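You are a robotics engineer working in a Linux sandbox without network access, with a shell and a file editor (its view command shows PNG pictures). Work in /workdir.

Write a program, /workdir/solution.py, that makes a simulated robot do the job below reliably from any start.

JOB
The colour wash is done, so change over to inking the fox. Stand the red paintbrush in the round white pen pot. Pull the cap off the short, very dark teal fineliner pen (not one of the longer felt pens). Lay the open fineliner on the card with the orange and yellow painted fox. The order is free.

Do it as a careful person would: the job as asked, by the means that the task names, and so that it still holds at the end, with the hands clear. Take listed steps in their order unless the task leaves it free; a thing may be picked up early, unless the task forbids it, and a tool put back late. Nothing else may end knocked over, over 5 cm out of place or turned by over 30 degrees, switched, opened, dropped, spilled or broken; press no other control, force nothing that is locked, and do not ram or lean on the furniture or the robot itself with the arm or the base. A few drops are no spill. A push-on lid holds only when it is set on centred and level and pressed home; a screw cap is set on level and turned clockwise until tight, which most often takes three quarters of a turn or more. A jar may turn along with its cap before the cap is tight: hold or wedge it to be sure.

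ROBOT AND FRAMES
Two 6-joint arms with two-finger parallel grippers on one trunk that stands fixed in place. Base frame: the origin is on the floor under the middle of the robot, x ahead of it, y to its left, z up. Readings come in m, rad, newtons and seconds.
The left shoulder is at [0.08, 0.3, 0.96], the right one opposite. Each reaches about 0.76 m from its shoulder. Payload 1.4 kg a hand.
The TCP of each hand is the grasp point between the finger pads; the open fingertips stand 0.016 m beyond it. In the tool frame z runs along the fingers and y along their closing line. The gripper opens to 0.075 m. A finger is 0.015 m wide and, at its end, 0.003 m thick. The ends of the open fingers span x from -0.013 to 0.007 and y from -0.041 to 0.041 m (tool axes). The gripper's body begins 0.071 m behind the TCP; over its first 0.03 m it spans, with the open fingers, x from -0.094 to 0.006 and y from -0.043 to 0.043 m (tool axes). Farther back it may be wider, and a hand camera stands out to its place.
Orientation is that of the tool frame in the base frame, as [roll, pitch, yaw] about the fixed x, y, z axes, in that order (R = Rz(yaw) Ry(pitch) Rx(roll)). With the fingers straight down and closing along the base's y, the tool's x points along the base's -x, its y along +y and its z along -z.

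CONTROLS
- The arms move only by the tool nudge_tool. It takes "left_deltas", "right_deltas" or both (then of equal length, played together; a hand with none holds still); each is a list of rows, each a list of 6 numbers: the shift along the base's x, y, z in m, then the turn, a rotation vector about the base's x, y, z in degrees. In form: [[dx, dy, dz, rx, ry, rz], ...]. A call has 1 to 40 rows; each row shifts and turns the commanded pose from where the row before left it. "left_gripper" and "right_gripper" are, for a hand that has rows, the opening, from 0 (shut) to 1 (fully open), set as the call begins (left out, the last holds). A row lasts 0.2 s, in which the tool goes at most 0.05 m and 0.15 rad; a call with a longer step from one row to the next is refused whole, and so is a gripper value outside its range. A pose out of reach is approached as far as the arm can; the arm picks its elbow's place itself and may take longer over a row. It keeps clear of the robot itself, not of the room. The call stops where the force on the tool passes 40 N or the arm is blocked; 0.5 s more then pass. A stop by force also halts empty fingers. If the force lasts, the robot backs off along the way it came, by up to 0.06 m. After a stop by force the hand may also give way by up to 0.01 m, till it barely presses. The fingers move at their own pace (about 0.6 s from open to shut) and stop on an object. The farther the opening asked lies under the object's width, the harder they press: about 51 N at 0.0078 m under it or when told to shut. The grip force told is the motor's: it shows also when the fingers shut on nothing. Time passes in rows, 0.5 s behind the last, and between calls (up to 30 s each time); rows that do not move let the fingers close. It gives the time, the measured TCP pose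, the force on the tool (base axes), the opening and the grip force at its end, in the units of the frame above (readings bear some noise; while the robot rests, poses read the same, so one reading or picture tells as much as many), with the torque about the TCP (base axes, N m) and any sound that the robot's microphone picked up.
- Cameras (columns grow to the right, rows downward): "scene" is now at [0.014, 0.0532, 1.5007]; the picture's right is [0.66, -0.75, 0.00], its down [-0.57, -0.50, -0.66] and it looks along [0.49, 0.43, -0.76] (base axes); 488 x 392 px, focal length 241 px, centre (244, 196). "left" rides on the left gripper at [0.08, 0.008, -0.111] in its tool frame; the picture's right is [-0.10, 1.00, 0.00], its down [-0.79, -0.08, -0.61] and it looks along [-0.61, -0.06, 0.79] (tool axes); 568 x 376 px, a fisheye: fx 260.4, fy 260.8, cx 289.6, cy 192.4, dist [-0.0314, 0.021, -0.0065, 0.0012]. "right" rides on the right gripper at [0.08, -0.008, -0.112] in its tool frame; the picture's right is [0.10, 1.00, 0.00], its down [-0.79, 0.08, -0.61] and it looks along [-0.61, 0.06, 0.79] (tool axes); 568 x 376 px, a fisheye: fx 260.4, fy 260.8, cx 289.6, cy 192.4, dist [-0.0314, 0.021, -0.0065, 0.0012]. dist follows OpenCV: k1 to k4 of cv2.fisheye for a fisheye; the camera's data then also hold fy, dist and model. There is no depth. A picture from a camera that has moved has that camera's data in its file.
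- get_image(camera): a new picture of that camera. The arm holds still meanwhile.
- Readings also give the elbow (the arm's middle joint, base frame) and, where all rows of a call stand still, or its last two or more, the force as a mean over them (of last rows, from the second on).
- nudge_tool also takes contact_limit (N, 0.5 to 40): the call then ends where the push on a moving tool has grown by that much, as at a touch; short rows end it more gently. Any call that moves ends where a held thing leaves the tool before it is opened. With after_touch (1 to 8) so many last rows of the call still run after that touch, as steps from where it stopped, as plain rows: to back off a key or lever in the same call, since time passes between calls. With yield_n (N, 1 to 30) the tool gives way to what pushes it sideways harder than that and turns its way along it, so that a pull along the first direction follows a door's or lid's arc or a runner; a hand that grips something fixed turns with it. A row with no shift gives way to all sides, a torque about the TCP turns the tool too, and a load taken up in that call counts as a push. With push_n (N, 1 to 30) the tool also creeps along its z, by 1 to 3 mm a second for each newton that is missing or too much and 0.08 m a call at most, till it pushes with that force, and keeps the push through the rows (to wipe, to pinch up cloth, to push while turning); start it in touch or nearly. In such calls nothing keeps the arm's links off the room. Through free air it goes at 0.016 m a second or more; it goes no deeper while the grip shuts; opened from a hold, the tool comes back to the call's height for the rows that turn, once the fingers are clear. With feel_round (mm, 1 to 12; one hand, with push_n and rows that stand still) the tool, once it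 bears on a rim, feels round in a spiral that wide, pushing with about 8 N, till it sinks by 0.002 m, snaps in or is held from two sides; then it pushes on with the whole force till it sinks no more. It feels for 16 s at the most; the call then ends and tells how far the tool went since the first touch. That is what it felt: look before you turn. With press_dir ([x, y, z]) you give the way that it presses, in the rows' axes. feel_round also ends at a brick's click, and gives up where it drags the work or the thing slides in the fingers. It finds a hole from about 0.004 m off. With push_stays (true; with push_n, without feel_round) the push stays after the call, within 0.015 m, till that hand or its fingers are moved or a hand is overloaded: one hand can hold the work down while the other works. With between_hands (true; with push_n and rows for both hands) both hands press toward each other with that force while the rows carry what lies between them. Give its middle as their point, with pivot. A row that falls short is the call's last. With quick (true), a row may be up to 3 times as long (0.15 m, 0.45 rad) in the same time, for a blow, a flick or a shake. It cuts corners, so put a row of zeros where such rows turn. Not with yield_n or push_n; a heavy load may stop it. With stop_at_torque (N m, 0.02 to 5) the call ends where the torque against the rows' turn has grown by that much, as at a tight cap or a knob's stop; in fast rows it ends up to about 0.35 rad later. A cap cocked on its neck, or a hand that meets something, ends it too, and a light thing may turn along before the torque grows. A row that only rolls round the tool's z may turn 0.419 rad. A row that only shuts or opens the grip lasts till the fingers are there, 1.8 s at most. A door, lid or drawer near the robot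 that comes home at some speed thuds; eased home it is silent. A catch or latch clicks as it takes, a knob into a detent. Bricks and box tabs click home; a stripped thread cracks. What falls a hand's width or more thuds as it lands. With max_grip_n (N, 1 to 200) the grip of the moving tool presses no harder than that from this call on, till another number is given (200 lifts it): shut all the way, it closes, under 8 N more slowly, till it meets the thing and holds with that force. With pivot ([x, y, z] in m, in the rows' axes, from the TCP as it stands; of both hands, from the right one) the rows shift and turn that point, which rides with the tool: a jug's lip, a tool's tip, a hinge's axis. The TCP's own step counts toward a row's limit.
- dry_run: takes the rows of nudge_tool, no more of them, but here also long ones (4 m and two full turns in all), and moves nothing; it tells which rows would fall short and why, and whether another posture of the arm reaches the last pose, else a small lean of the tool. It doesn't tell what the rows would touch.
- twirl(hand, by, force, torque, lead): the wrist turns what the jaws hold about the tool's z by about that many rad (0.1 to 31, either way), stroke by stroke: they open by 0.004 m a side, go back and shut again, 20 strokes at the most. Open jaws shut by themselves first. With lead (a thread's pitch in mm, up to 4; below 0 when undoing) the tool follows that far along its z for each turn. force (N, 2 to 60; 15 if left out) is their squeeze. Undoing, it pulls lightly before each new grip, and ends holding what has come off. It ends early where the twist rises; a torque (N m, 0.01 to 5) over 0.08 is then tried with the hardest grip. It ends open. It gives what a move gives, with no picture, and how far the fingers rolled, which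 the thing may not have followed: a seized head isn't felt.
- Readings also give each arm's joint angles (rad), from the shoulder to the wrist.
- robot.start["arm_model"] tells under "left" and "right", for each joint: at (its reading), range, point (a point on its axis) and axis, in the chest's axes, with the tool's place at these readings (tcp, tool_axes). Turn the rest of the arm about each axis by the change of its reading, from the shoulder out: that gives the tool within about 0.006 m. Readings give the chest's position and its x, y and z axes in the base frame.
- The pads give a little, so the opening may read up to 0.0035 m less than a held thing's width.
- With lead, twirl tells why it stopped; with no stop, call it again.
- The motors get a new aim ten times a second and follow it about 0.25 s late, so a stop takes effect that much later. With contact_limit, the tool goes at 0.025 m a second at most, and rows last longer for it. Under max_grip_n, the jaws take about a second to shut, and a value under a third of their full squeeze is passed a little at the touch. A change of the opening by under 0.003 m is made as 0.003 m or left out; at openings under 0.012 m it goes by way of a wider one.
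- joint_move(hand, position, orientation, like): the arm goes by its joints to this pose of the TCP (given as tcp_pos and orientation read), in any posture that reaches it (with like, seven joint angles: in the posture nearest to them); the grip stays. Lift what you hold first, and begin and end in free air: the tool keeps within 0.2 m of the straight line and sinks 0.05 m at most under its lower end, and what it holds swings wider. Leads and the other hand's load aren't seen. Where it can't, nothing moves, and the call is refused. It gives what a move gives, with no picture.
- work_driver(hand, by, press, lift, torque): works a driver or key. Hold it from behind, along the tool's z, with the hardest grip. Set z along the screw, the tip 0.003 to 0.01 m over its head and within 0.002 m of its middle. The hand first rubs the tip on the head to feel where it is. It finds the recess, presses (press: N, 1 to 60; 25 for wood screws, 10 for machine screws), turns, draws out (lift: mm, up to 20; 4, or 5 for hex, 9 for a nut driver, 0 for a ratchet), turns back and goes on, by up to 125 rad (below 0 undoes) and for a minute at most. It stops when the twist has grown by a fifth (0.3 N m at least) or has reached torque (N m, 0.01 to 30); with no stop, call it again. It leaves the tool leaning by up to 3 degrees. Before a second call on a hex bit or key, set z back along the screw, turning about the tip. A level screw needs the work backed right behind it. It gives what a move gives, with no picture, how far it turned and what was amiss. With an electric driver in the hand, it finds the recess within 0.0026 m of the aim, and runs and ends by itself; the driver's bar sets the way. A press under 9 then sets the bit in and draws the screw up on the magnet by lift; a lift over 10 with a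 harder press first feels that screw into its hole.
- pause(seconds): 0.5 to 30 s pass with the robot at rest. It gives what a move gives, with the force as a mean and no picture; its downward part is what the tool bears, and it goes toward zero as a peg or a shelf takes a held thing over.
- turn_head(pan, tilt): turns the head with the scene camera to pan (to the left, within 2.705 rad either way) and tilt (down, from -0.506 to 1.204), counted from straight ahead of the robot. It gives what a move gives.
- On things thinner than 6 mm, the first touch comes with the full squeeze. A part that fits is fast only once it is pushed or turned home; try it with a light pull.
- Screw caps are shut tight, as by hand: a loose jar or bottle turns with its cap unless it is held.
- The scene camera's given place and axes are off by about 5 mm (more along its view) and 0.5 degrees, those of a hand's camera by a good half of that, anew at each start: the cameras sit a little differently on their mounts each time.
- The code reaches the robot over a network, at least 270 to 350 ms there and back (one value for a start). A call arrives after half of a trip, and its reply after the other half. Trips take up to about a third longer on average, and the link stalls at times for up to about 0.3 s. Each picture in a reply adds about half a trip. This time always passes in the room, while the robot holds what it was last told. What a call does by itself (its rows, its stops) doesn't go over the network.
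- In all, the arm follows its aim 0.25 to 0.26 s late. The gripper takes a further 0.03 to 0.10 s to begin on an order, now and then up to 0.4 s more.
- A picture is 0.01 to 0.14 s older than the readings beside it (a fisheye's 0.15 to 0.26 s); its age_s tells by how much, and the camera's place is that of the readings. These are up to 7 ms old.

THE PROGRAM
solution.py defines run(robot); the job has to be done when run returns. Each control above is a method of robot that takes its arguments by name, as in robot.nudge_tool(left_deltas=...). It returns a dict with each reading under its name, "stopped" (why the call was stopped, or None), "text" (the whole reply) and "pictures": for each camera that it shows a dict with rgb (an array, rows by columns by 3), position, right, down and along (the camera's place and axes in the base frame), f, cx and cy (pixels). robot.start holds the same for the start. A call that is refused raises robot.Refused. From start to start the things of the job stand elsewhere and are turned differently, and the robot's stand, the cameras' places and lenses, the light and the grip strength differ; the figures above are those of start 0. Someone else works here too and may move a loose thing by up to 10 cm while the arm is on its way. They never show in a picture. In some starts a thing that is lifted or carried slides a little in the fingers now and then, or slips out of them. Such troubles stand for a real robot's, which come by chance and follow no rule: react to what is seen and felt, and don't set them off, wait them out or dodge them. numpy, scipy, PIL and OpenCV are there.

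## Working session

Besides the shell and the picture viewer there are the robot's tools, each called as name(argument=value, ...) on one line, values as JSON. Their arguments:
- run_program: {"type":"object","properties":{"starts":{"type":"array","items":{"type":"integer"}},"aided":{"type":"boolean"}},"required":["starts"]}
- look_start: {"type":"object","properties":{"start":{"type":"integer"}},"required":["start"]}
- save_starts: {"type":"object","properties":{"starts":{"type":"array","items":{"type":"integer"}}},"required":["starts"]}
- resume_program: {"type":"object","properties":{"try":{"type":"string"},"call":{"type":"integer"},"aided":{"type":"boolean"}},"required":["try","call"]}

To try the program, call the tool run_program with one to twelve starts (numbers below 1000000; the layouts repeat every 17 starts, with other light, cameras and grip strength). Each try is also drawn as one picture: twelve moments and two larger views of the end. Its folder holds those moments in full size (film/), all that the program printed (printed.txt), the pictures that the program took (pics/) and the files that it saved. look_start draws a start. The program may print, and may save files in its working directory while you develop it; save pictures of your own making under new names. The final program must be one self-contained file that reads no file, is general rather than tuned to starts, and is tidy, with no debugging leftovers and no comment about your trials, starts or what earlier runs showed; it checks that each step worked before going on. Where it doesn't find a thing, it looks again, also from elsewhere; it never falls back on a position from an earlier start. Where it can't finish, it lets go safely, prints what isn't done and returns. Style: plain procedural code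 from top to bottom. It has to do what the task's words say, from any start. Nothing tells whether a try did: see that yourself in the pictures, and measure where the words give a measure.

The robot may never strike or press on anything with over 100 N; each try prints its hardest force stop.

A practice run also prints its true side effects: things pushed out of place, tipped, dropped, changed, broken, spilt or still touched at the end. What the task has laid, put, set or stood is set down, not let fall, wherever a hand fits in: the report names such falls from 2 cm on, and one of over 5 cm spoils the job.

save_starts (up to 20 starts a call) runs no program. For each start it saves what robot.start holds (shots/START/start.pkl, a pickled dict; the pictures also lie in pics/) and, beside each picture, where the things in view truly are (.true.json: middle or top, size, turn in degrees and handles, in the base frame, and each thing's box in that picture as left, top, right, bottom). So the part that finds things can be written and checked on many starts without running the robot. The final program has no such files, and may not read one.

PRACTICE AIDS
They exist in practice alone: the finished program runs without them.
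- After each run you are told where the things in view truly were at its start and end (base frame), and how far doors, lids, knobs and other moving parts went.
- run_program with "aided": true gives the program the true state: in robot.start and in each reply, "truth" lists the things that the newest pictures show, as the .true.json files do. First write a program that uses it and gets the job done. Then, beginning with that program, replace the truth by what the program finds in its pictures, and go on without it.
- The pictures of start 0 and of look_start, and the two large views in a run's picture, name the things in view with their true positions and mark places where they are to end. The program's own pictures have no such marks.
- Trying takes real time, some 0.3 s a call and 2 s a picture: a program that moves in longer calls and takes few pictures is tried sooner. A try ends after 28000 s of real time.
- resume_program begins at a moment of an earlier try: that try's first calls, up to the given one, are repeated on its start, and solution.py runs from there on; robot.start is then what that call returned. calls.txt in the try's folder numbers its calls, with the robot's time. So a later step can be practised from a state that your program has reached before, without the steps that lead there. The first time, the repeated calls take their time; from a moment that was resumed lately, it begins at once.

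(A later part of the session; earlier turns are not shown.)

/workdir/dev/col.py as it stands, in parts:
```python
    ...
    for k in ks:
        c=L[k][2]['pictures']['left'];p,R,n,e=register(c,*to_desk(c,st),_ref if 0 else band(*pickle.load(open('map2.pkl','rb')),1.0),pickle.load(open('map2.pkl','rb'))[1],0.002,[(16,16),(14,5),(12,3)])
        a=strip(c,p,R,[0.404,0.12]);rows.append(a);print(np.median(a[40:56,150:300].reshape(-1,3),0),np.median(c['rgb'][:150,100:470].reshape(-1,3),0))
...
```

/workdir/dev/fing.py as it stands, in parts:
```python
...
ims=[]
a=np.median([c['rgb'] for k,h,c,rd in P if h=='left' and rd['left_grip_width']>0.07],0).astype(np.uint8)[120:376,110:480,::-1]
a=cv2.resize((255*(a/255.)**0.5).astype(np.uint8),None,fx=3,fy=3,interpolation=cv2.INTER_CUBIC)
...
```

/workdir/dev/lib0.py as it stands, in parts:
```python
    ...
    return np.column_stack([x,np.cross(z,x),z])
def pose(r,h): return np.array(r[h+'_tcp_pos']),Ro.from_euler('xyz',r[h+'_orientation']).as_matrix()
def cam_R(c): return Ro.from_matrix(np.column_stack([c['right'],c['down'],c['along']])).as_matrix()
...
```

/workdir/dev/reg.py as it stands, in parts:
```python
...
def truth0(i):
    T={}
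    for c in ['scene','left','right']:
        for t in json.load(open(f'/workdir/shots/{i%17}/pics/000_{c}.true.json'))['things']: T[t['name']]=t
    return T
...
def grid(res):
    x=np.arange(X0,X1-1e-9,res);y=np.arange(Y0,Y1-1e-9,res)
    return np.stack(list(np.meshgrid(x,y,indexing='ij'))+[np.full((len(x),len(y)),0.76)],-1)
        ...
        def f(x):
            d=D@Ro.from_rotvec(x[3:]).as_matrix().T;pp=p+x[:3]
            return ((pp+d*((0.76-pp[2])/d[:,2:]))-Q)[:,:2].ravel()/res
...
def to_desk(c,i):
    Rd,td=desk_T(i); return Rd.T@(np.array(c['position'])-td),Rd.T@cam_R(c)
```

View /workdir/tmp/a.png

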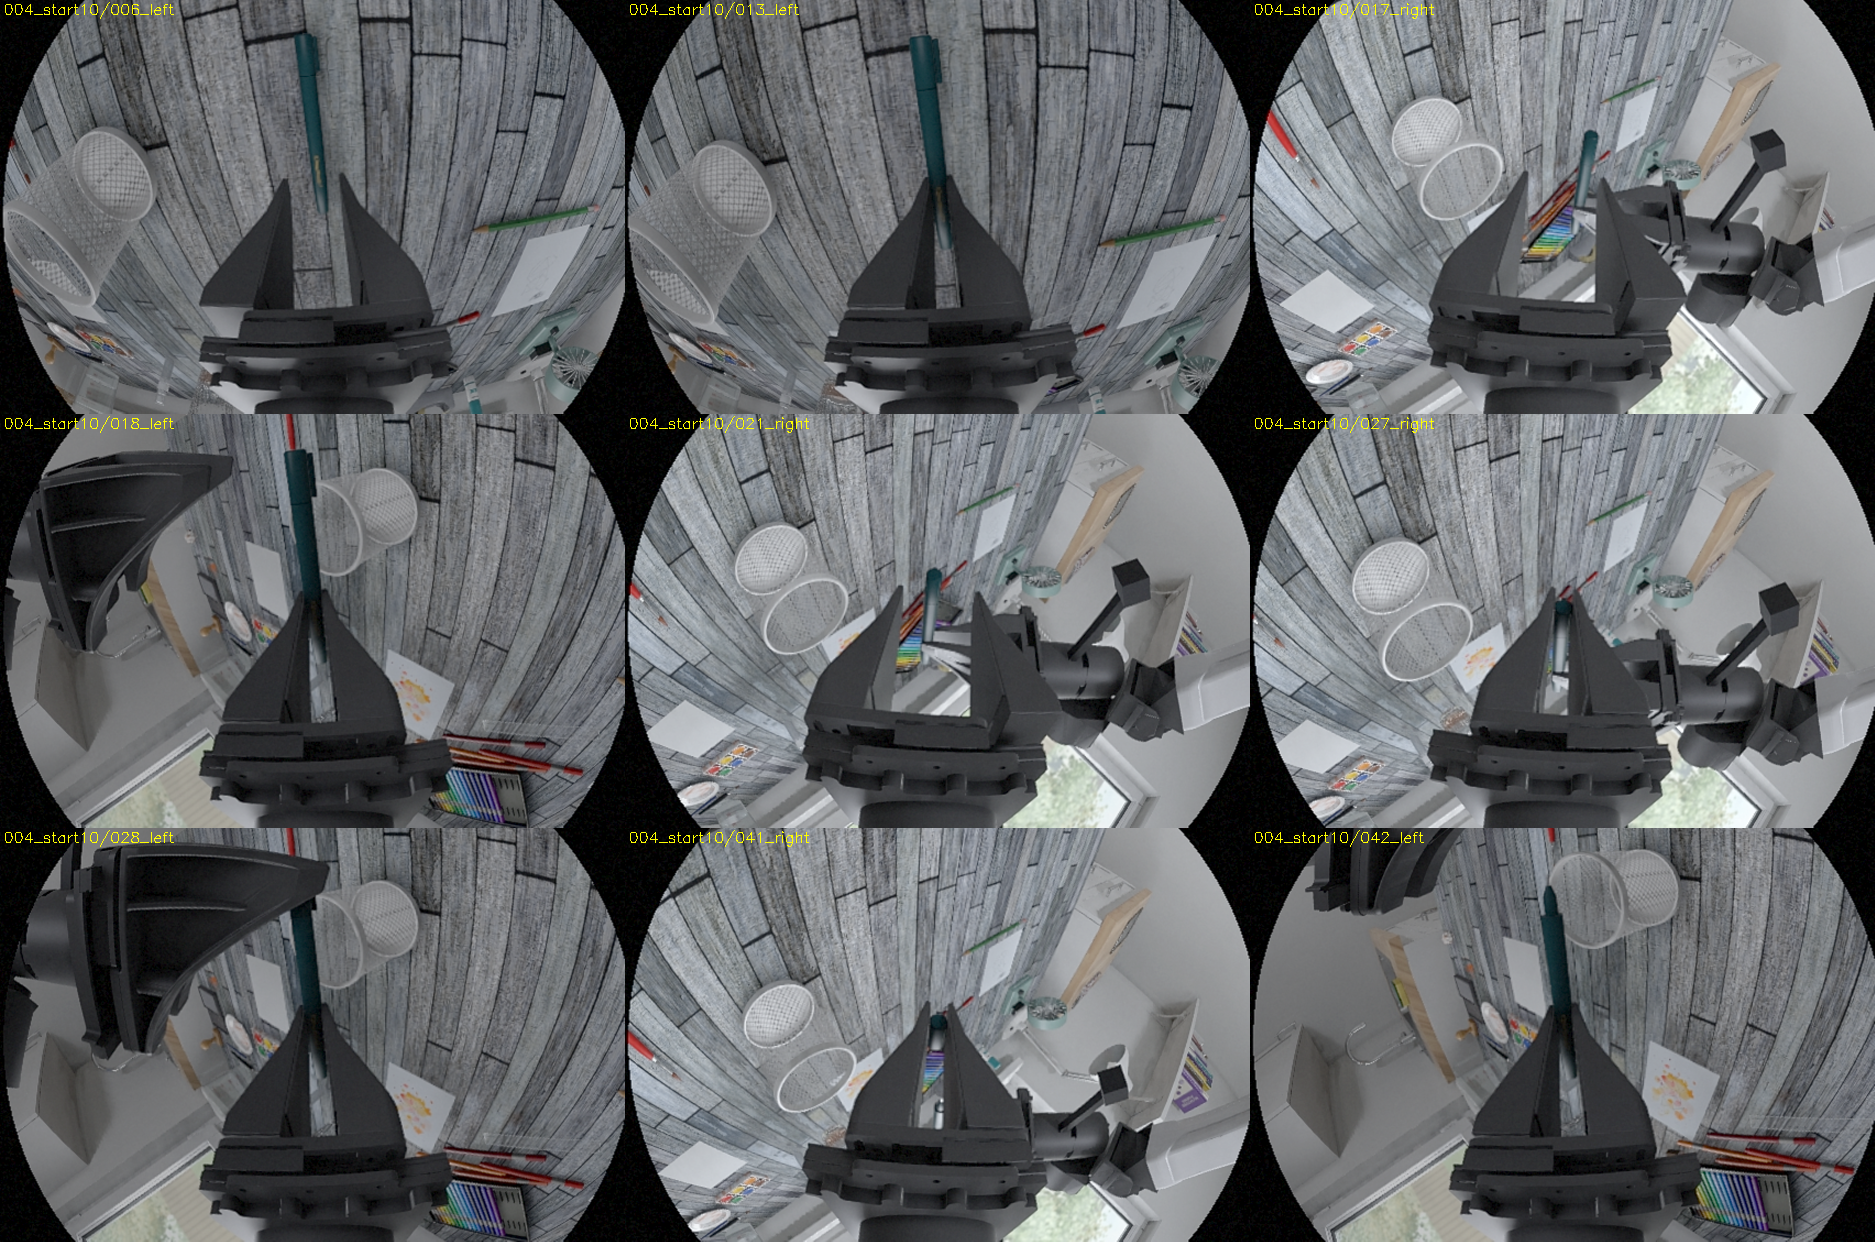

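```bash
cd /workdir/dev; rm -f ../tmp/a.png; sed -i "s/('003_start10',10,\[20,87\])/('003_start10',10,[6,9])/" col.py; python3 col.py | tail -n +7
```

```text
[123.  16.  16.]
[125.  16.  15.]
[145.  24.  23.]
[115.  14.  17.]
[107.  13.  12.]
[113.  15.  15.]Traceback (most recent call last):
  File "/workdir/dev/col.py", line 22, in <module>
    for n,t in truth0(i).items(): allT[n]=(np.round(Rd.T@(np.array(t['centre'])-td),3),t['size'],t['foot_top_z'])
                                                                                       ~^^^^^^^^
KeyError: 'size'
```

View /workdir/tmp/a.png

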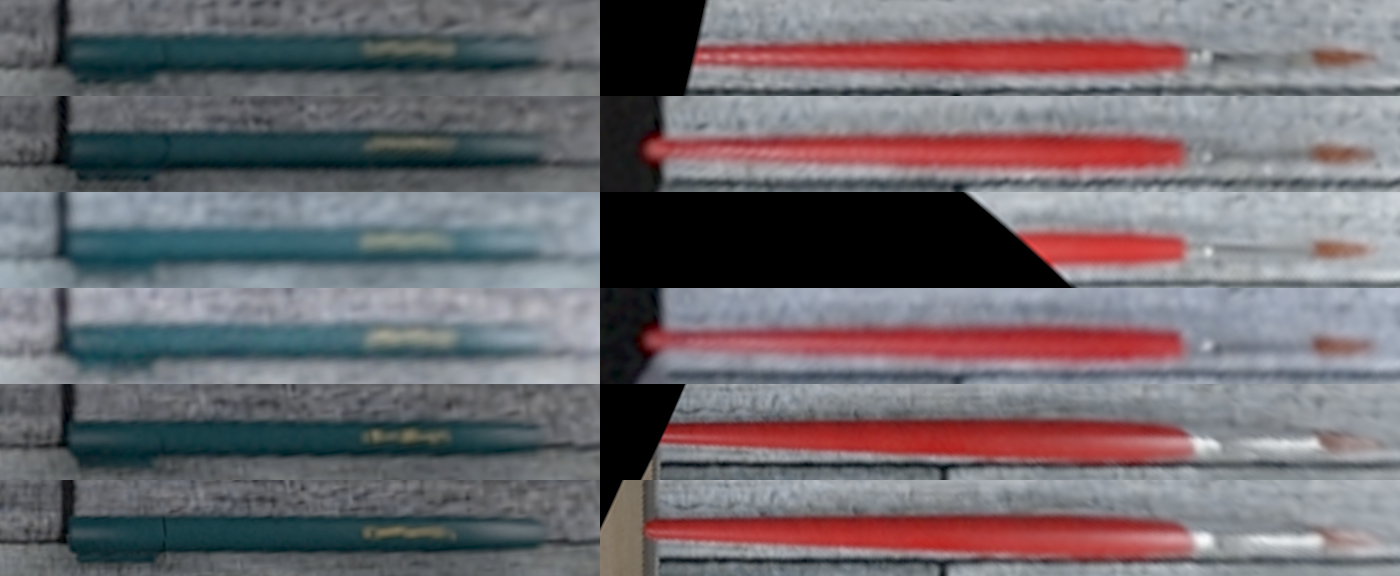

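```bash
cd /workdir/dev; mkdir -p src; cat > src/a_geom.py <<'E'
"""Uncap the fineliner, lay it on the fox card and stand the red paintbrush in the pen pot.

Poses are 4 x 4 matrices, or stacks of them. The scene camera's top view of the desk is the
common frame: each hand picture is matched to it, which tells where that hand truly is.
A rod (pen, cap, brush) has its origin at its lead end (cap, nib, end of the handle), with x
pointing out of that end and, as it lies, z down.
"""
import cv2
import numpy as np
from scipy.optimize import least_squares
from scipy.spatial.transform import Rotation

# The desk and the things on it, in m. A rod's profile: distances from its lead end, radii there.
DESK = 0.76
POT_RADIUS, POT_HEIGHT, POT_FLOOR = 0.04, 0.098, 0.005
CARD_HALF = np.array([0.074, 0.0525])
PROFILE = {
    "pen": ([0, 0.023, 0.024, 0.095, 0.1165], [0.0052, 0.0052, 0.0046, 0.0046, 0.003]),
    "open pen": ([0, 0.005, 0.014, 0.015, 0.086, 0.108], [0.001, 0.003, 0.003, 0.0046, 0.0046, 0.003]),
    "brush": ([0, 0.06, 0.1, 0.12, 0.135], [0.0022, 0.004, 0.0045, 0.0043, 0.0032]),
}
LENGTH = {"pen": 0.1165, "open pen": 0.108, "cap": 0.023, "brush": 0.184}
ROD_RADIUS = 0.0047
TRAVEL_HEIGHT = DESK + POT_HEIGHT + 0.022

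# The robot. Joints: shoulder yaw and pitch, elbow, wrist pitch, yaw and roll.
SIDE = {"left": 1, "right": -1}
OTHER = {"left": "right", "right": "left"}
JOINT_LOW = np.array([-2.0, -1.2, 0.5, -1.536, -1.3, -2.059])
JOINT_HIGH = np.array([2.0, 2.059, 2.9, 1.536, 1.3, 2.059])
WRIST = np.array([-0.044, 0, -0.1663])
FULL_OPENING = 0.075
MOUNT = {"left": ([0.08, 0.0078, -0.1118], [-0.4964, -0.5477, 1.6019]),
         "right": ([0.08, -0.0078, -0.1118], [-0.5337, -0.4844, 1.4158])}
FINGER_OUTLINE = np.array([[-45.8, 2, -30], [-6, -0.2, 15], [5.4, 0, 15.2], [5.4, 2.7, 15.2],
                           [5.8, 7.3, -12.1], [5.9, 23.9, -52], [6, 24, -70], [-80, 0, -65]]) / 1000

# The top view of the desk.
CELL = 0.002
MAP = np.stack(np.meshgrid(np.arange(0.1, 0.96, CELL), np.arange(-0.66, 0.8, CELL), [DESK],
                           indexing="ij"), -1)[:, :, 0]


# ---------------------------------------------------------------- geometry

def turn(axis, angle):
    i, j = {"x": (1, 2), "y": (2, 0), "z": (0, 1)}[axis]
    pose = np.tile(np.eye(4), np.shape(angle) + (1, 1))
    pose[..., i, i] = pose[..., j, j] = np.cos(angle)
    pose[..., j, i], pose[..., i, j] = np.sin(angle), -np.sin(angle)
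    return pose


def shift(x=0, y=0, z=0):
    offset = np.stack(np.broadcast_arrays(x, y, z), -1)
    pose = np.tile(np.eye(4), offset.shape[:-1] + (1, 1))
    pose[..., :3, 3] = offset
    return pose


def make_pose(position, rotation_vector):
    pose = shift(*position)
    pose[:3, :3] = Rotation.from_rotvec(rotation_vector).as_matrix()
    return pose


def place(pose):
    return pose[..., :3, 3]


def transform(pose, points):
    return points @ np.swapaxes(pose[..., :3, :3], -1, -2) + place(pose)[..., None, :]


def norm(vectors):
    return np.linalg.norm(vectors, axis=-1)


def turn_between(start, end):
    return Rotation.from_matrix(end[..., :3, :3] @ np.swapaxes(start[..., :3, :3], -1, -2)).as_rotvec()


def straight(start, end, count):
    way, spin = place(end) - place(start), turn_between(start, end)
    return np.array([make_pose(place(start) + way * s, spin * s) @ shift(*-place(start)) @ start
                     for s in np.linspace(0, 1, count + 1)])


def combinations(*values):
    return [grid.ravel() for grid in np.meshgrid(*values, indexing="ij")]


def lying(name, x, y, heading):
    """The pose of a thing on the desk with its middle at x, y."""
    if name not in LENGTH:
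        return shift(x, y, DESK) @ turn("z", heading)
    return shift(x, y, DESK + ROD_RADIUS) @ turn("z", heading) @ turn("x", np.pi) @ shift(LENGTH[name] / 2)


def middle(name, pose):
    return place(pose @ shift(-LENGTH.get(name, 0) / 2))


def heading_of(pose):
    return np.arctan2(pose[..., 1, 0], pose[..., 0, 0])


def end_for_end(name, pose):
    return pose @ shift(-LENGTH[name]) @ turn("z", np.pi)


def maximise(score, start, spans, steps=7, rounds=5):
    """Coarse-to-fine grid search; score takes one array per parameter."""
    best, spans = np.array(start, float), np.array(spans, float)
    for _ in range(rounds):
        trials = combinations(*[b + np.linspace(-s, s, steps if s else 1) for b, s in zip(best, spans)])
        scores = score(*trials)
        best = np.array([values[scores.argmax()] for values in trials])
        spans *= max(3 / steps, 0.3)
    return best, scores.max()


# ---------------------------------------------------------------- the arms

def links(hand, joints):
    """The frames of shoulder, elbow, wrist and tool."""
    q = np.moveaxis(joints, -1, 0)
    shoulder = shift(0.06, 0.3 * SIDE[hand], 0.96) @ turn("z", q[0]) @ shift(0.02) @ turn("y", q[1])
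    elbow = shoulder @ shift(z=0.264) @ turn("y", q[2] - np.pi / 2)
    wrist = elbow @ shift(0.245, 0, 0.06) @ turn("y", q[3])
    tip = wrist @ shift(0.074) @ turn("z", q[4]) @ turn("x", q[5]) @ turn("y", np.pi / 2) @ shift(*-WRIST)
    return shoulder, elbow, wrist, tip


def read_pose(job, hand):
    reading = job["reading"]
    return make_pose(reading[hand + "_tcp_pos"], Rotation.from_euler("xyz", reading[hand + "_orientation"]).as_rotvec())


def tool(job, hand):
    """Where the tool truly is: its reading with the correction from the last hand picture."""
    return job["offset"][hand] @ read_pose(job, hand) @ job["twist"][hand]


def tool_at(job, hand, joints):
    return job["offset"][hand] @ links(hand, joints)[3] @ job["twist"][hand]


def solve(job, hand, pose):
    """The joints for true tool poses, and their distance from the limits (below 0: out of reach)."""
    pose = np.linalg.inv(job["offset"][hand]) @ pose @ job["twist"][hand].T
    x, y, z = np.moveaxis(place(pose @ shift(*WRIST)) - [0.06, 0.3 * SIDE[hand], 0.96], -1, 0)
    yaw = np.arctan2(y, x)
    rest = turn("z", -yaw) @ pose @ turn("y", -np.pi / 2)
    pitch = np.arctan2(-rest[..., 2, 0], rest[..., 0, 0])
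    out, up = np.hypot(x, y) - 0.02 - 0.074 * np.cos(pitch), z + 0.074 * np.sin(pitch)
    upper, fore = 0.264, np.hypot(0.245, 0.06)
    bend = np.arccos(np.clip((out ** 2 + up ** 2 - upper ** 2 - fore ** 2) / (2 * upper * fore), -1, 1))
    shoulder = np.arctan2(out, up) - np.arctan2(fore * np.sin(bend), upper + fore * np.cos(bend))
    elbow = bend + np.arctan2(0.06, 0.245)
    joints = np.stack([yaw, shoulder, elbow, pitch - shoulder - elbow + np.pi / 2,
                       np.arcsin(np.clip(rest[..., 1, 0], -1, 1)), np.arctan2(-rest[..., 1, 2], rest[..., 1, 1])], -1)
    return joints, np.minimum(joints - JOINT_LOW, JOINT_HIGH - joints).min(-1)


def opening(job, hand):
    return job["reading"][hand + "_grip_width"]


def balls(job, hand, pose, width=None):
    """Centres and radii of balls that cover hand and arm at these tool poses."""
    half = (opening(job, hand) if width is None else width) / 2
    finger = [(2, 0, 11, 5), (0, 2, -6, 6), (-13, 2, -6, 6), (-2, 6, -28, 9), (-20, 6, -28, 9), (-38, 6, -28, 9),
              (-5, 12, -55, 13), (-30, 12, -55, 13), (-55, 12, -55, 13), (-80, 12, -60, 13)]
    parts = [(x, side * (y + 1000 * half), z, r) for x, y, z, r in finger for side in (-1, 1)]
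    parts += [(x, y, -80, 15) for x in (-6, -31, -57, -82) for y in (-31, 0, 31)]
    parts += [(-44, 0, z, 33) for z in (-110, -140, -170, -200)]
    parts += [(x, 0, -119, 13) for x in (0, 20, 40, 60)] + [(86, 7 * SIDE[hand], -119, 19)]
    parts = np.array(parts) / 1000
    shoulder, elbow, wrist, _ = [job["offset"][hand] @ f for f in links(hand, solve(job, hand, pose)[0])]
    centres = [transform(pose, parts[:, :3]),
               transform(wrist, np.array([[0.07, 0, 0.065], [0.03, 0, 0.065], [0, 0, 0]])),
               transform(elbow, np.array([[x, 0, 0.06] for x in (0.2, 0.16, 0.12, 0.07)] + [[0, 0, 0.01]])),
               transform(shoulder, np.array([[0, 0, z] for z in (0.2, 0.15, 0.1, 0.05, -0.01)]))]
    radii = [0.042, 0.042, 0.048, 0.04, 0.04, 0.04, 0.052, 0.062, 0.052, 0.042, 0.042, 0.045, 0.058]
    return np.concatenate(centres, -2), np.r_[parts[:, 3], radii]


E
cat > src/b_vision.py <<'E'
# ---------------------------------------------------------------- pictures

def pixels(view, local):
    """Columns and rows of points given in the camera's own frame."""
    x, y, z = np.moveaxis(local.astype(np.float32), -1, 0)
    if view.get("model") == "fisheye":
        radius = np.hypot(x, y) + 1e-9
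        angle = np.minimum(np.arctan2(radius, z), 1.7)
        scale = angle * np.polyval(np.float32([*view["dist"][::-1], 1]), angle ** 2) / radius
    else:
        scale = 1 / np.maximum(z, 1e-3)
    return np.stack([view["cx"] + view["f"] * scale * x, view["cy"] + view.get("fy", view["f"]) * scale * y], -1)


def project(view, points):
    return pixels(view, (points - place(view["pose"])) @ view["pose"][:3, :3])


def sample(image, spots):
    flat = np.clip(spots, -9, 9999).astype(np.float32).reshape(-1, spots.shape[-2], 2)
    parts = [cv2.remap(image, flat[i:i + 30000], None, cv2.INTER_LINEAR) for i in range(0, len(flat), 30000)]
    return np.concatenate(parts).reshape(spots.shape[:-1] + image.shape[2:])


def blur(image, sigma):
    return cv2.GaussianBlur(image.astype(np.float32), (0, 0), sigma)


def finger_outline(side, width):
    return (FINGER_OUTLINE + [0, width / 2, 0]) * [1, side, 1]


def fit_mount(hand, pictures, width):
    """The camera's pose on the tool, from where the edges of the dark fingers lie in its pictures."""
    nominal = make_pose(*MOUNT[hand])
    points, ahead = [], []
    for side in (-1, 1):
        corners = transform(np.linalg.inv(nominal), finger_outline(side, width))
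        for i, first, last, count in ((0, 0, 0.9, 12), (2, 0.35, 0.65, 4), (3, 0.1, 0.85, 10), (4, 0.15, 0.9, 12)):
            for s in np.linspace(first, last, count):
                points.append(corners[i] + (corners[i + 1] - corners[i]) * s)
                ahead.append(corners[i] + (corners[i + 1] - corners[i]) * (s + 0.05 * side))
    points = np.array(points)
    along = pixels(pictures[0], np.array(ahead)) - pixels(pictures[0], points)
    outward = 1.5 * along[:, ::-1] * [1, -1] / norm(along)[:, None]
    grey = blur(np.mean([picture["rgb"].mean(2) for picture in pictures], 0), 0.8)

    def contrast(*offset):
        spots = pixels(pictures[0], points - np.stack(offset, -1)[:, None])
        outside, inside = sample(grey, spots + outward), sample(grey, spots - outward)
        return ((outside - inside) / (outside + inside + 60)).mean(1)

    return nominal @ shift(*maximise(contrast, [0, 0, 0], [0.01, 0.01, 0.016], steps=21, rounds=3)[0])


def unhidden(job, view):
    """1 where the picture is not taken up by the robot or the edge of the lens."""
    free = np.pad(np.ones(np.subtract(view["rgb"].shape[:2], 4), np.uint8), 2)
    for hand in SIDE:
        if hand == view["camera"]:
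            body = np.stack(combinations([-0.094, 0.007], np.linspace(-0.047, 0.047, 7), [-0.062, -0.09, -0.13]), -1)
            for part in (finger_outline(-1, opening(job, hand)), finger_outline(1, opening(job, hand)), body):
                outline = pixels(view, transform(np.linalg.inv(job["mount"][hand]), part))
                cv2.fillConvexPoly(free, cv2.convexHull(np.rint(outline).astype(np.int32)), 0)
            rows, columns = np.indices(free.shape)
            free[np.hypot(columns - view["cx"], rows - view["cy"]) > 1.07 * view["f"]] = 0
            continue
        centres, radii = balls(job, hand, tool(job, hand))
        shell = np.stack(combinations(*[[-1, -0.4, 0.4, 1]] * 3), -1)
        for centre, radius in zip(centres, radii):
            if (centre - place(view["pose"])) @ view["pose"][:3, 2] > radius:
                outline = project(view, centre + radius * shell / norm(shell)[:, None])
                cv2.fillConvexPoly(free, cv2.convexHull(np.clip(outline, -3000, 3000).astype(np.int32)), 0)
    return free.astype(np.float32)


def add_layers(job, view):
    """Adds maps of how teal, red, orange, colourful and bright each pixel is against the grey desk."""
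    free = view["free"] = unhidden(job, view)
    rgb = blur(view["rgb"], 0.5)
    spots = project(view, MAP[::8, ::8])
    shown = sample(blur(rgb, 2), spots)[sample(free, spots) > 0.99]
    greys = shown[(shown[:, 0] < 1.25 * shown[:, 2]) & (shown.mean(1) > 25)]
    r, g, b = np.moveaxis(rgb / (np.median(greys, 0) if len(greys) > 50 else np.median(rgb) + 1), -1, 0)
    low, high = np.minimum(np.minimum(r, g), b), np.maximum(np.maximum(r, g), b)
    view["teal"] = free * np.clip((np.minimum(g, b) - r) / (g + 0.15) / 0.4, -0.1, 1)
    view["red"] = free * np.clip((r - g - np.abs(g - b)) / (r + 0.3) / 0.6, 0, 1)
    view["orange"] = free * np.clip((r - b) / (r + 0.3) / 0.3 - 0.4, 0, 1) * (r > 1.2)
    view["colour"] = free * np.clip((high - low) / (high + 0.3) / 0.3 - 0.6, 0, 1)
    view["bright"] = free * np.clip(np.log(high + 0.01) / 0.6, -0.3, 1.3)


def top_view(view):
    """The fine grain of the desk as this picture shows it from above, and where that is usable."""
    spots = project(view, MAP)
    footprint = norm(MAP - place(view["pose"])) ** 2 / (place(view["pose"])[2] - DESK) / view["f"]
    usable = (sample(view["free"], spots) > 0.99) & (footprint < (0.012 if view["camera"] == "scene" else 0.006))
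    grey = np.log(sample(blur(view["rgb"].mean(2), 0.5), spots) + 10) * usable
    fine, coarse = [blur(grey, sigma) / (blur(usable, sigma) + 1e-4) for sigma in (1, 4)]
    return (fine - coarse) * usable, usable


def match_patches(job, view, half, reach):
    """Pairs of desk points: where this picture puts a patch of grain, and where the top view has it."""
    grain, usable = top_view(view)
    whole = cv2.blur((usable & job["mapped"]).astype(np.float32), (2 * half, 2 * half)) > 0.85
    pairs = []
    for i, j in zip(*combinations(*[range(half, size - half, half) for size in grain.shape])):
        if not whole[i, j]:
            continue
        top, left = max(i - half - reach, 0), max(j - half - reach, 0)
        fit = cv2.matchTemplate(job["grain"][top:i + half + reach, left:j + half + reach],
                                grain[i - half:i + half, j - half:j + half], cv2.TM_CCOEFF_NORMED)
        a, b = np.unravel_index(fit.argmax(), fit.shape)
        if fit[a, b] > 0.45 and 0 < a < fit.shape[0] - 1 and 0 < b < fit.shape[1] - 1:
            da, db = [0.5 * (p - n) / (p + n - 2 * c - 1e-9) for p, c, n in (fit[a - 1:a + 2, b], fit[a, b - 1:b + 2])]
            moved = np.array([top + a + da + half - i, left + b + db + half - j, 0])
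            pairs.append((MAP[i, j], MAP[i, j] + CELL * moved))
    return np.reshape(pairs, (-1, 2, 3))


def register(job, view):
    """The camera's true pose from the desk's grain, or None if too little of it matches."""
    trial = dict(view)
    for half, reach in ((16, 18), (13, 5), (12, 3)):
        pairs = match_patches(job, trial, half, reach)
        if len(pairs) < 12:
            return None
        eye = place(trial["pose"])

        def misses(change):
            rays, origin = Rotation.from_rotvec(change[3:]).apply(pairs[:, 0] - eye), eye + change[:3]
            hits = origin + rays * (DESK - origin[2]) / rays[:, 2:]
            return np.r_[(hits - pairs[:, 1])[:, :2].ravel() / CELL, 10 * change[:3], 2 * change[3:]]

        change = least_squares(misses, np.zeros(6), loss="soft_l1").x
        change = least_squares(misses, change, loss="cauchy", f_scale=0.4).x
        trial["pose"] = make_pose(eye + change[:3], change[3:]) @ shift(*-eye) @ trial["pose"]
    agreeing = norm(misses(change)[:-6].reshape(-1, 2)) < 0.7
    plausible = norm(place(trial["pose"] - view["pose"])) < 0.05 and norm(turn_between(view["pose"], trial["pose"])) < 0.2
    return trial["pose"] if plausible and agreeing.sum() >= 20 and agreeing.mean() > 0.5 else None


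def make_view(job, camera, picture):
    view = dict(picture, camera=camera)
    if camera in SIDE:
        view["pose"] = tool(job, camera) @ job["mount"][camera]
    else:
        axes = np.column_stack([picture["right"], picture["down"], picture["along"]])
        view["pose"] = make_pose(picture["position"], Rotation.from_matrix(axes).as_rotvec())
    add_layers(job, view)
    return view


def look(job, camera):
    """Takes a picture. A hand's picture also corrects where that hand is thought to be."""
    view = make_view(job, camera, job["robot"].get_image(camera=camera)["pictures"][camera])
    pose = register(job, view) if camera in SIDE else None
    view["sure"] = camera == "scene" or pose is not None
    if pose is not None:
        view["pose"] = pose
        true, read = pose @ np.linalg.inv(job["mount"][camera]), read_pose(job, camera)
        job["offset"][camera] = shift(*place(true - read))
        job["twist"][camera] = np.linalg.inv(job["offset"][camera] @ read) @ true
    return view


def map_desk(job, view):
    """Keeps the top view, and how far each spot of bare desk lies from an edge or a thing."""
    job["grain"], job["mapped"] = top_view(view)
    spots = project(view, MAP)
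    r, _, b = np.moveaxis(sample(blur(view["rgb"], 2), spots) + 1, -1, 0)
    rough = blur(np.abs(job["grain"]), 5)
    grainy = job["mapped"] & (rough > 0.35 * np.percentile(rough[job["mapped"]], 75))
    warmth = np.log(r / b)
    bare = grainy & (warmth < np.percentile(warmth[grainy], 25) + 0.2) & (sample(view["colour"], spots) < 0.5)
    job["room"] = cv2.distanceTransform(np.pad(blur(bare, 1.5) > 0.5, 1).astype(np.uint8), cv2.DIST_L2, 5)[1:-1, 1:-1] * CELL


def room_at(job, points):
    cells = (np.atleast_2d(points)[..., 1::-1] - MAP[0, 0, 1::-1]) / CELL
    return sample(job["room"], cells)


# ---------------------------------------------------------------- finding things

def template(name):
    """What a thing looks like: (layer, weight, points in its frame at which that layer is read)."""
    def points(x, y, z=0):
        return np.stack(np.broadcast_arrays(x, y, z), -1).reshape(-1, 3).astype(float)

    def ring(radius, z):
        angle = np.linspace(0, 2 * np.pi, 24, endpoint=False)[:, None]
        return points(np.cos(angle) * radius, np.sin(angle) * radius, z)

    def frame(*margins):
        s, sign = np.linspace(-0.9, 0.9, 6)[:, None], np.array([-1, 1])
        return np.concatenate([np.r_[points(s, sign), points(sign, s)] * [*(CARD_HALF + m), 0] for m in margins])

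    if name == "pot":
        rim = POT_HEIGHT - 0.002
        return [("bright", 1.2, ring(0.0385, rim)), ("bright", -1.2, ring([0.032, 0.045], rim)),
                ("bright", 0.5, ring([0.018, 0.034], 0.005)), ("bright", -0.5, ring(0.048, 0.005)),
                ("colour", -1, ring(0.025, 0.005))]
    if name == "card":
        picture = points(*combinations(np.linspace(-0.04, 0.04, 8), np.linspace(-0.025, 0.025, 6)))
        return [("bright", 0.6, frame(-0.004, -0.011)), ("bright", -0.6, frame(0.004, 0.011)),
                ("orange", 1.5, picture), ("orange", -1.5, frame(-0.007))]
    layer, length, sides = "red" if name == "brush" else "teal", PROFILE[name][0][-1], np.array([-1, 1])
    s = np.linspace(0.002, length - 0.002, 20)[:, None]
    radius = np.interp(s, *PROFILE[name])
    tips = np.array([0.0015, 0.004, 0.009])
    return [(layer, 1, points(-s, radius * [-0.7, 0, 0.7])),
            (layer, -0.5, points(-s, (radius + 0.0015) * sides)), (layer, -0.5, points(-s, 0.012 * sides)),
            (layer, 0.15, points(-tips, 0)), (layer, -0.15, points(tips, 0)),
            (layer, 0.15, points(tips - length, 0)), (layer, -0.15, points(-tips - length, 0)),
            (layer, -0.3, points(np.array([0.015, 0.025, -length - 0.015, -length - 0.025]), 0)),
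            ("colour", -0.8, points(-s[::2], np.array([-0.03, -0.018, 0.018, 0.03])))]


def likeness(views, name, poses):
    """How well the pictures agree with the thing being at each of these poses; about 1 at best."""
    total = 0
    for view in views:
        facing = poses
        if name in LENGTH:
            sight = np.einsum("...i,...ij->...j", place(poses) - place(view["pose"]), poses[..., :3, :3])
            facing = poses @ turn("x", np.arctan2(-sight[..., 1], sight[..., 2]))
        local = (np.linalg.inv(view["pose"]) @ facing).astype(np.float32)
        for layer, weight, points in template(name):
            spots = pixels(view, transform(local, points.astype(np.float32)))
            total = total + weight * sample(view[layer], spots).mean(-1)
    return total / len(views)


def refine_lying(views, name, pose):
    start = [*middle(name, pose)[:2], heading_of(pose)]
    frame = lying("card", *start)

    def moved(along, across, spin):
        return frame @ lying(name, along, across, spin) - shift(z=DESK + 0 * along) + np.eye(4)

    spans = {"pot": [0.008, 0.008, 0], "card": [0.024, 0.024, 0.2]}.get(name, [0.024, 0.005, 0.09])
    best, score = maximise(lambda *change: likeness(views, name, moved(*change)), [0, 0, 0], spans)
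    return score, moved(*best)


def candidates(view, name, near=None, within=0.16):
    """Places on the desk that look like the thing in this picture, as (score, pose), best first."""
    spots = project(view, MAP + [0, 0, 0.004])
    if name == "pot":
        angle = np.linspace(0, 2 * np.pi, 120)
        kernel = np.zeros((51, 51), np.float32)
        for radius, weight in ((0.0385, 1), (0.032, -0.5), (0.045, -0.5)):
            np.add.at(kernel, tuple(np.rint(25 + radius / CELL * f(angle)).astype(int) for f in (np.cos, np.sin)), weight)
        hint = cv2.filter2D(sample(view["bright"], project(view, MAP + [0, 0, POT_HEIGHT])), -1, kernel)
    elif name == "card":
        hint = blur(sample(view["orange"], spots), 10) * blur(sample(view["bright"] - view["colour"], spots), 15)
    else:
        layer = sample(view["red" if name == "brush" else "teal"], spots)
        hint = (blur(layer, 2) - blur(layer, 6)) * (1 - blur(sample(view["colour"], spots), 12))
    if near is not None:
        hint[norm(MAP[..., :2] - near[:2]) > within] = 0
    peaks = (hint == cv2.dilate(hint, np.ones((7, 7)))) & (hint > 0)
    seeds = MAP[peaks][np.argsort(-hint[peaks])[:60 if name in LENGTH and near is None else 12]]
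    headings = [0] if name == "pot" else np.radians(np.arange(0, 180, 6))
    slides = [-0.045, -0.015, 0.015, 0.045] if name in LENGTH else [0]
    heading, slide = combinations(headings, slides)
    rough = []
    for x, y, _ in seeds:
        poses = lying(name, x + slide * np.cos(heading), y + slide * np.sin(heading), heading)
        scores = likeness([view], name, poses)
        rough.append((scores.max(), poses[scores.argmax()]))
    found = []
    for _, pose in sorted(rough, key=lambda item: -item[0])[:10]:
        found.append(refine_lying([view], name, pose))
        if name in LENGTH:
            found.append(refine_lying([view], name, found[-1][1] @ shift(-PROFILE[name][0][-1]) @ turn("z", np.pi)))
    distinct = []
    for score, pose in sorted(found, key=lambda item: -item[0]):
        if all(norm(middle(name, pose) - middle(name, kept)) > 0.06 for _, kept in distinct):
            distinct.append((score, pose))
    return distinct


E
cat > off.py <<'E'
import glob,pickle,json,time,sys,types
import numpy as np,cv2
np.set_printoptions(precision=4,suppress=True,linewidth=170)
P=types.ModuleType('P');exec(compile(''.join(open(f).read() for f in sorted(glob.glob('/workdir/dev/src/*.py'))),'prog','exec'),P.__dict__)
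from reg import truth0,desk_T
def mkjob(s):
    job=dict(reading=s,offset={h:np.eye(4) for h in P.SIDE},twist={h:np.eye(4) for h in P.SIDE},mount={h:P.make_pose(*P.MOUNT[h]) for h in P.SIDE})
    return job
def true_things(i):
    T=truth0(i);a=np.radians(T['fineliner']['yaw']+90)
    return {'pen':P.lying('pen',*(np.array(T['fineliner']['centre'][:2])-0.002*np.array([np.cos(a),np.sin(a)])),a+np.pi),'brush':P.lying('brush',*T['red paintbrush']['centre'][:2],a+np.pi),
      'pot':P.lying('pot',*T['pen pot']['centre'][:2],0),'card':P.lying('card',*T['painted fox card']['centre'][:2],a-0.035)}
E
cat > t2.py <<'E'
from off import *
for i in range(int(sys.argv[1]),int(sys.argv[2])):
    s=pickle.load(open(f'../shots/{i}/start.pkl','rb'));job=mkjob(s);v=P.make_view(job,'scene',s['pictures']['scene']);T=true_things(i);o=f'{i:2d} ';t=time.time()
    for n in T:
        C=P.candidates(v,n);d=[P.norm(P.middle(n,p)-P.middle(n,T[n])) for _,p in C];k=int(np.argmin(d))
        ok=d[k]<0.07;oth=max([c[0] for j,c in enumerate(C) if j!=k or not ok]+[-1])
        o+=f"| {n} {'#%d'%k if ok else '--'} {C[k][0]:.2f}/{oth:5.2f} {d[k]*1000:3.0f}mm"+(f" {np.degrees((P.heading_of(C[k][1])-P.heading_of(T[n])+np.pi)%(2*np.pi)-np.pi):4.0f}" if n in P.LENGTH else '')
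    print(o,f'{time.time()-t:.1f}s')
E
python3 t2.py 0 34
```

```text
 0 | pen #0 0.32/ 0.13   9mm  178| brush #0 0.53/ 0.16  15mm   -1| pot #0 0.88/ 0.30  13mm| card #1 0.37/ 0.59  23mm 0.8s
 1 | pen #0 0.51/ 0.21   6mm   -0| brush #0 0.43/ 0.29   8mm   -1| pot #0 0.99/ 0.34   8mm| card #0 1.04/ 0.82   8mm 0.8s
 2 | pen #0 0.29/ 0.16  15mm  178| brush #0 0.43/ 0.13   8mm   -0| pot #0 0.92/ 0.33  14mm| card #0 0.85/ 0.56  19mm 0.8s
 3 | pen #0 0.39/ 0.18  16mm  178| brush #0 0.42/ 0.19  17mm   -0| pot #0 0.90/ 0.29  16mm| card #0 0.86/ 0.61  19mm 0.7s
 4 | pen #0 0.39/ 0.22  11mm  179| brush #0 0.42/ 0.17  10mm   -1| pot #0 1.07/ 0.40  10mm| card #0 0.93/ 0.62  12mm 0.7s
 5 | pen #0 0.61/ 0.21   9mm   -1| brush #0 0.61/ 0.29  10mm    0| pot #0 1.00/ 0.39  11mm| card #0 1.08/ 0.51  14mm 0.7s
 6 | pen #0 0.47/ 0.20   2mm   -1| brush #0 0.48/ 0.26  50mm -180| pot #0 1.03/ 0.37   0mm| card #0 0.98/ 0.35   3mm 0.7s
 7 | pen #0 0.54/ 0.21   4mm  178| brush #0 0.60/ 0.33   4mm   -0| pot #0 1.05/ 0.39   4mm| card #0 0.97/ 0.51   1mm 0.7s
 8 | pen #0 0.45/ 0.18   7mm  179| brush #0 0.46/ 0.21   9mm    0| pot #0 1.03/ 0.28   5mm| card #0 1.03/ 0.55  10mm 0.7s
 9 | pen #0 0.39/ 0.22   6mm  179| brush #1 0.27/ 0.30  57mm  179| pot #0 0.86/ 0.35   8mm| card #0 0.87/ 0.65   7mm 0.7s
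10 | pen #0 0.44/ 0.20   7mm  178| brush #0 0.56/ 0.24   7mm   -1| pot #0 0.90/ 0.43   7mm| card #0 0.93/ 0.55   9mm 0.7s
11 | pen #0 0.42/ 0.29   3mm  179| brush #0 0.41/ 0.30   4mm   -0| pot #0 0.94/ 0.29   1mm| card #0 0.97/ 0.75   5mm 0.7s
12 | pen #0 0.49/ 0.14   9mm  178| brush #0 0.54/ 0.21   6mm   -1| pot #0 0.96/ 0.37   7mm| card #0 0.93/ 0.63   7mm 0.7s
13 | pen #0 0.34/ 0.13  12mm  178| brush #0 0.44/ 0.22  49mm  180| pot #0 0.98/ 0.36  11mm| card #0 0.92/ 0.60  11mm 0.7s
14 | pen #0 0.44/ 0.25   3mm  178| brush #1 0.38/ 0.41  49mm  179| pot #0 0.96/ 0.34   3mm| card #0 0.94/ 0.67   3mm 0.7s
15 | pen #0 0.36/ 0.20   5mm  179| brush #0 0.33/ 0.32  54mm  179| pot #0 0.92/ 0.24   6mm| card #0 0.86/ 0.72   7mm 0.7s
16 | pen #0 0.57/ 0.21   5mm   -1| brush #0 0.49/ 0.15   7mm   -1| pot #0 0.93/ 0.35   4mm| card #4 0.53/ 0.74   6mm 0.7s
17 | pen #0 0.42/ 0.13   4mm  180| brush #0 0.57/ 0.12   4mm   -1| pot #0 0.98/ 0.40   4mm| card #1 0.36/ 0.61  12mm 0.7s
18 | pen #0 0.26/ 0.11   7mm  180| brush #1 0.23/ 0.23   7mm   -1| pot #0 0.74/ 0.29   6mm| card #0 0.82/ 0.64   9mm 0.7s
19 | pen #0 0.35/ 0.18   9mm  178| brush #0 0.45/ 0.14  14mm   -0| pot #0 1.16/ 0.32   9mm| card #0 0.94/ 0.54  11mm 0.7s
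20 | pen #0 0.41/ 0.20   9mm   -0| brush #0 0.44/ 0.20   9mm   -1| pot #0 0.94/ 0.29  11mm| card #0 0.93/ 0.37  10mm 0.7s
21 | pen #0 0.49/ 0.18   4mm   -1| brush #0 0.49/ 0.16   4mm   -0| pot #0 1.22/ 0.49   5mm| card #0 1.06/ 0.69   2mm 0.7s
22 | pen #0 0.58/ 0.21   5mm   -1| brush #0 0.52/ 0.30   5mm   -1| pot #0 1.03/ 0.37   4mm| card #0 1.03/ 0.34   3mm 0.8s
23 | pen #0 0.49/ 0.20   3mm   -1| brush #0 0.53/ 0.30   3mm    0| pot #0 1.08/ 0.40   1mm| card #0 1.02/ 0.38   7mm 0.8s
24 | pen #0 0.66/ 0.22   5mm    2| brush #0 0.71/ 0.30   5mm   -0| pot #0 1.20/ 0.45   4mm| card #0 1.07/ 0.55   7mm 0.8s
25 | pen #0 0.67/ 0.17   7mm   -1| brush #0 0.73/ 0.31   4mm   -1| pot #0 1.13/ 0.39   6mm| card #0 1.13/ 0.62   6mm 0.8s
26 | pen #0 0.66/ 0.20   5mm   -0| brush #0 0.59/ 0.41   6mm   -1| pot #0 1.19/ 0.33   6mm| card #0 1.05/ 0.73   5mm 0.8s
27 | pen #0 0.44/ 0.19   9mm   -2| brush #0 0.44/ 0.18   5mm   -1| pot #0 0.79/ 0.35  10mm| card #0 0.94/ 0.51  10mm 0.8s
28 | pen #0 0.44/ 0.22   6mm   -1| brush #0 0.44/ 0.28   8mm   -1| pot #0 0.94/ 0.40   8mm| card #0 1.04/ 0.35  10mm 0.6s
29 | pen #0 0.38/ 0.19   4mm  179| brush #0 0.48/ 0.21   6mm   -1| pot #0 1.03/ 0.36   4mm| card #0 1.00/ 0.63   5mm 0.8s
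30 | pen #0 0.34/ 0.14   8mm  179| brush #0 0.49/ 0.18   5mm   -0| pot #0 0.90/ 0.39   7mm| card #0 0.90/ 0.62   9mm 0.7s
31 | pen #0 0.47/ 0.22   7mm   -0| brush #0 0.48/ 0.43  43mm  179| pot #0 1.08/ 0.33   7mm| card #0 0.98/ 0.65  10mm 0.9s
32 | pen #0 0.53/ 0.20   5mm   -1| brush #0 0.56/ 0.38   5mm   -1| pot #0 1.05/ 0.40   4mm| card #0 1.00/ 0.63   7mm 0.9s
33 | pen #0 0.45/ 0.13   2mm  178| brush #0 0.51/ 0.16   2mm   -1| pot #0 0.73/ 0.26   3mm| card #1 0.51/ 0.63   3mm 0.6s
```

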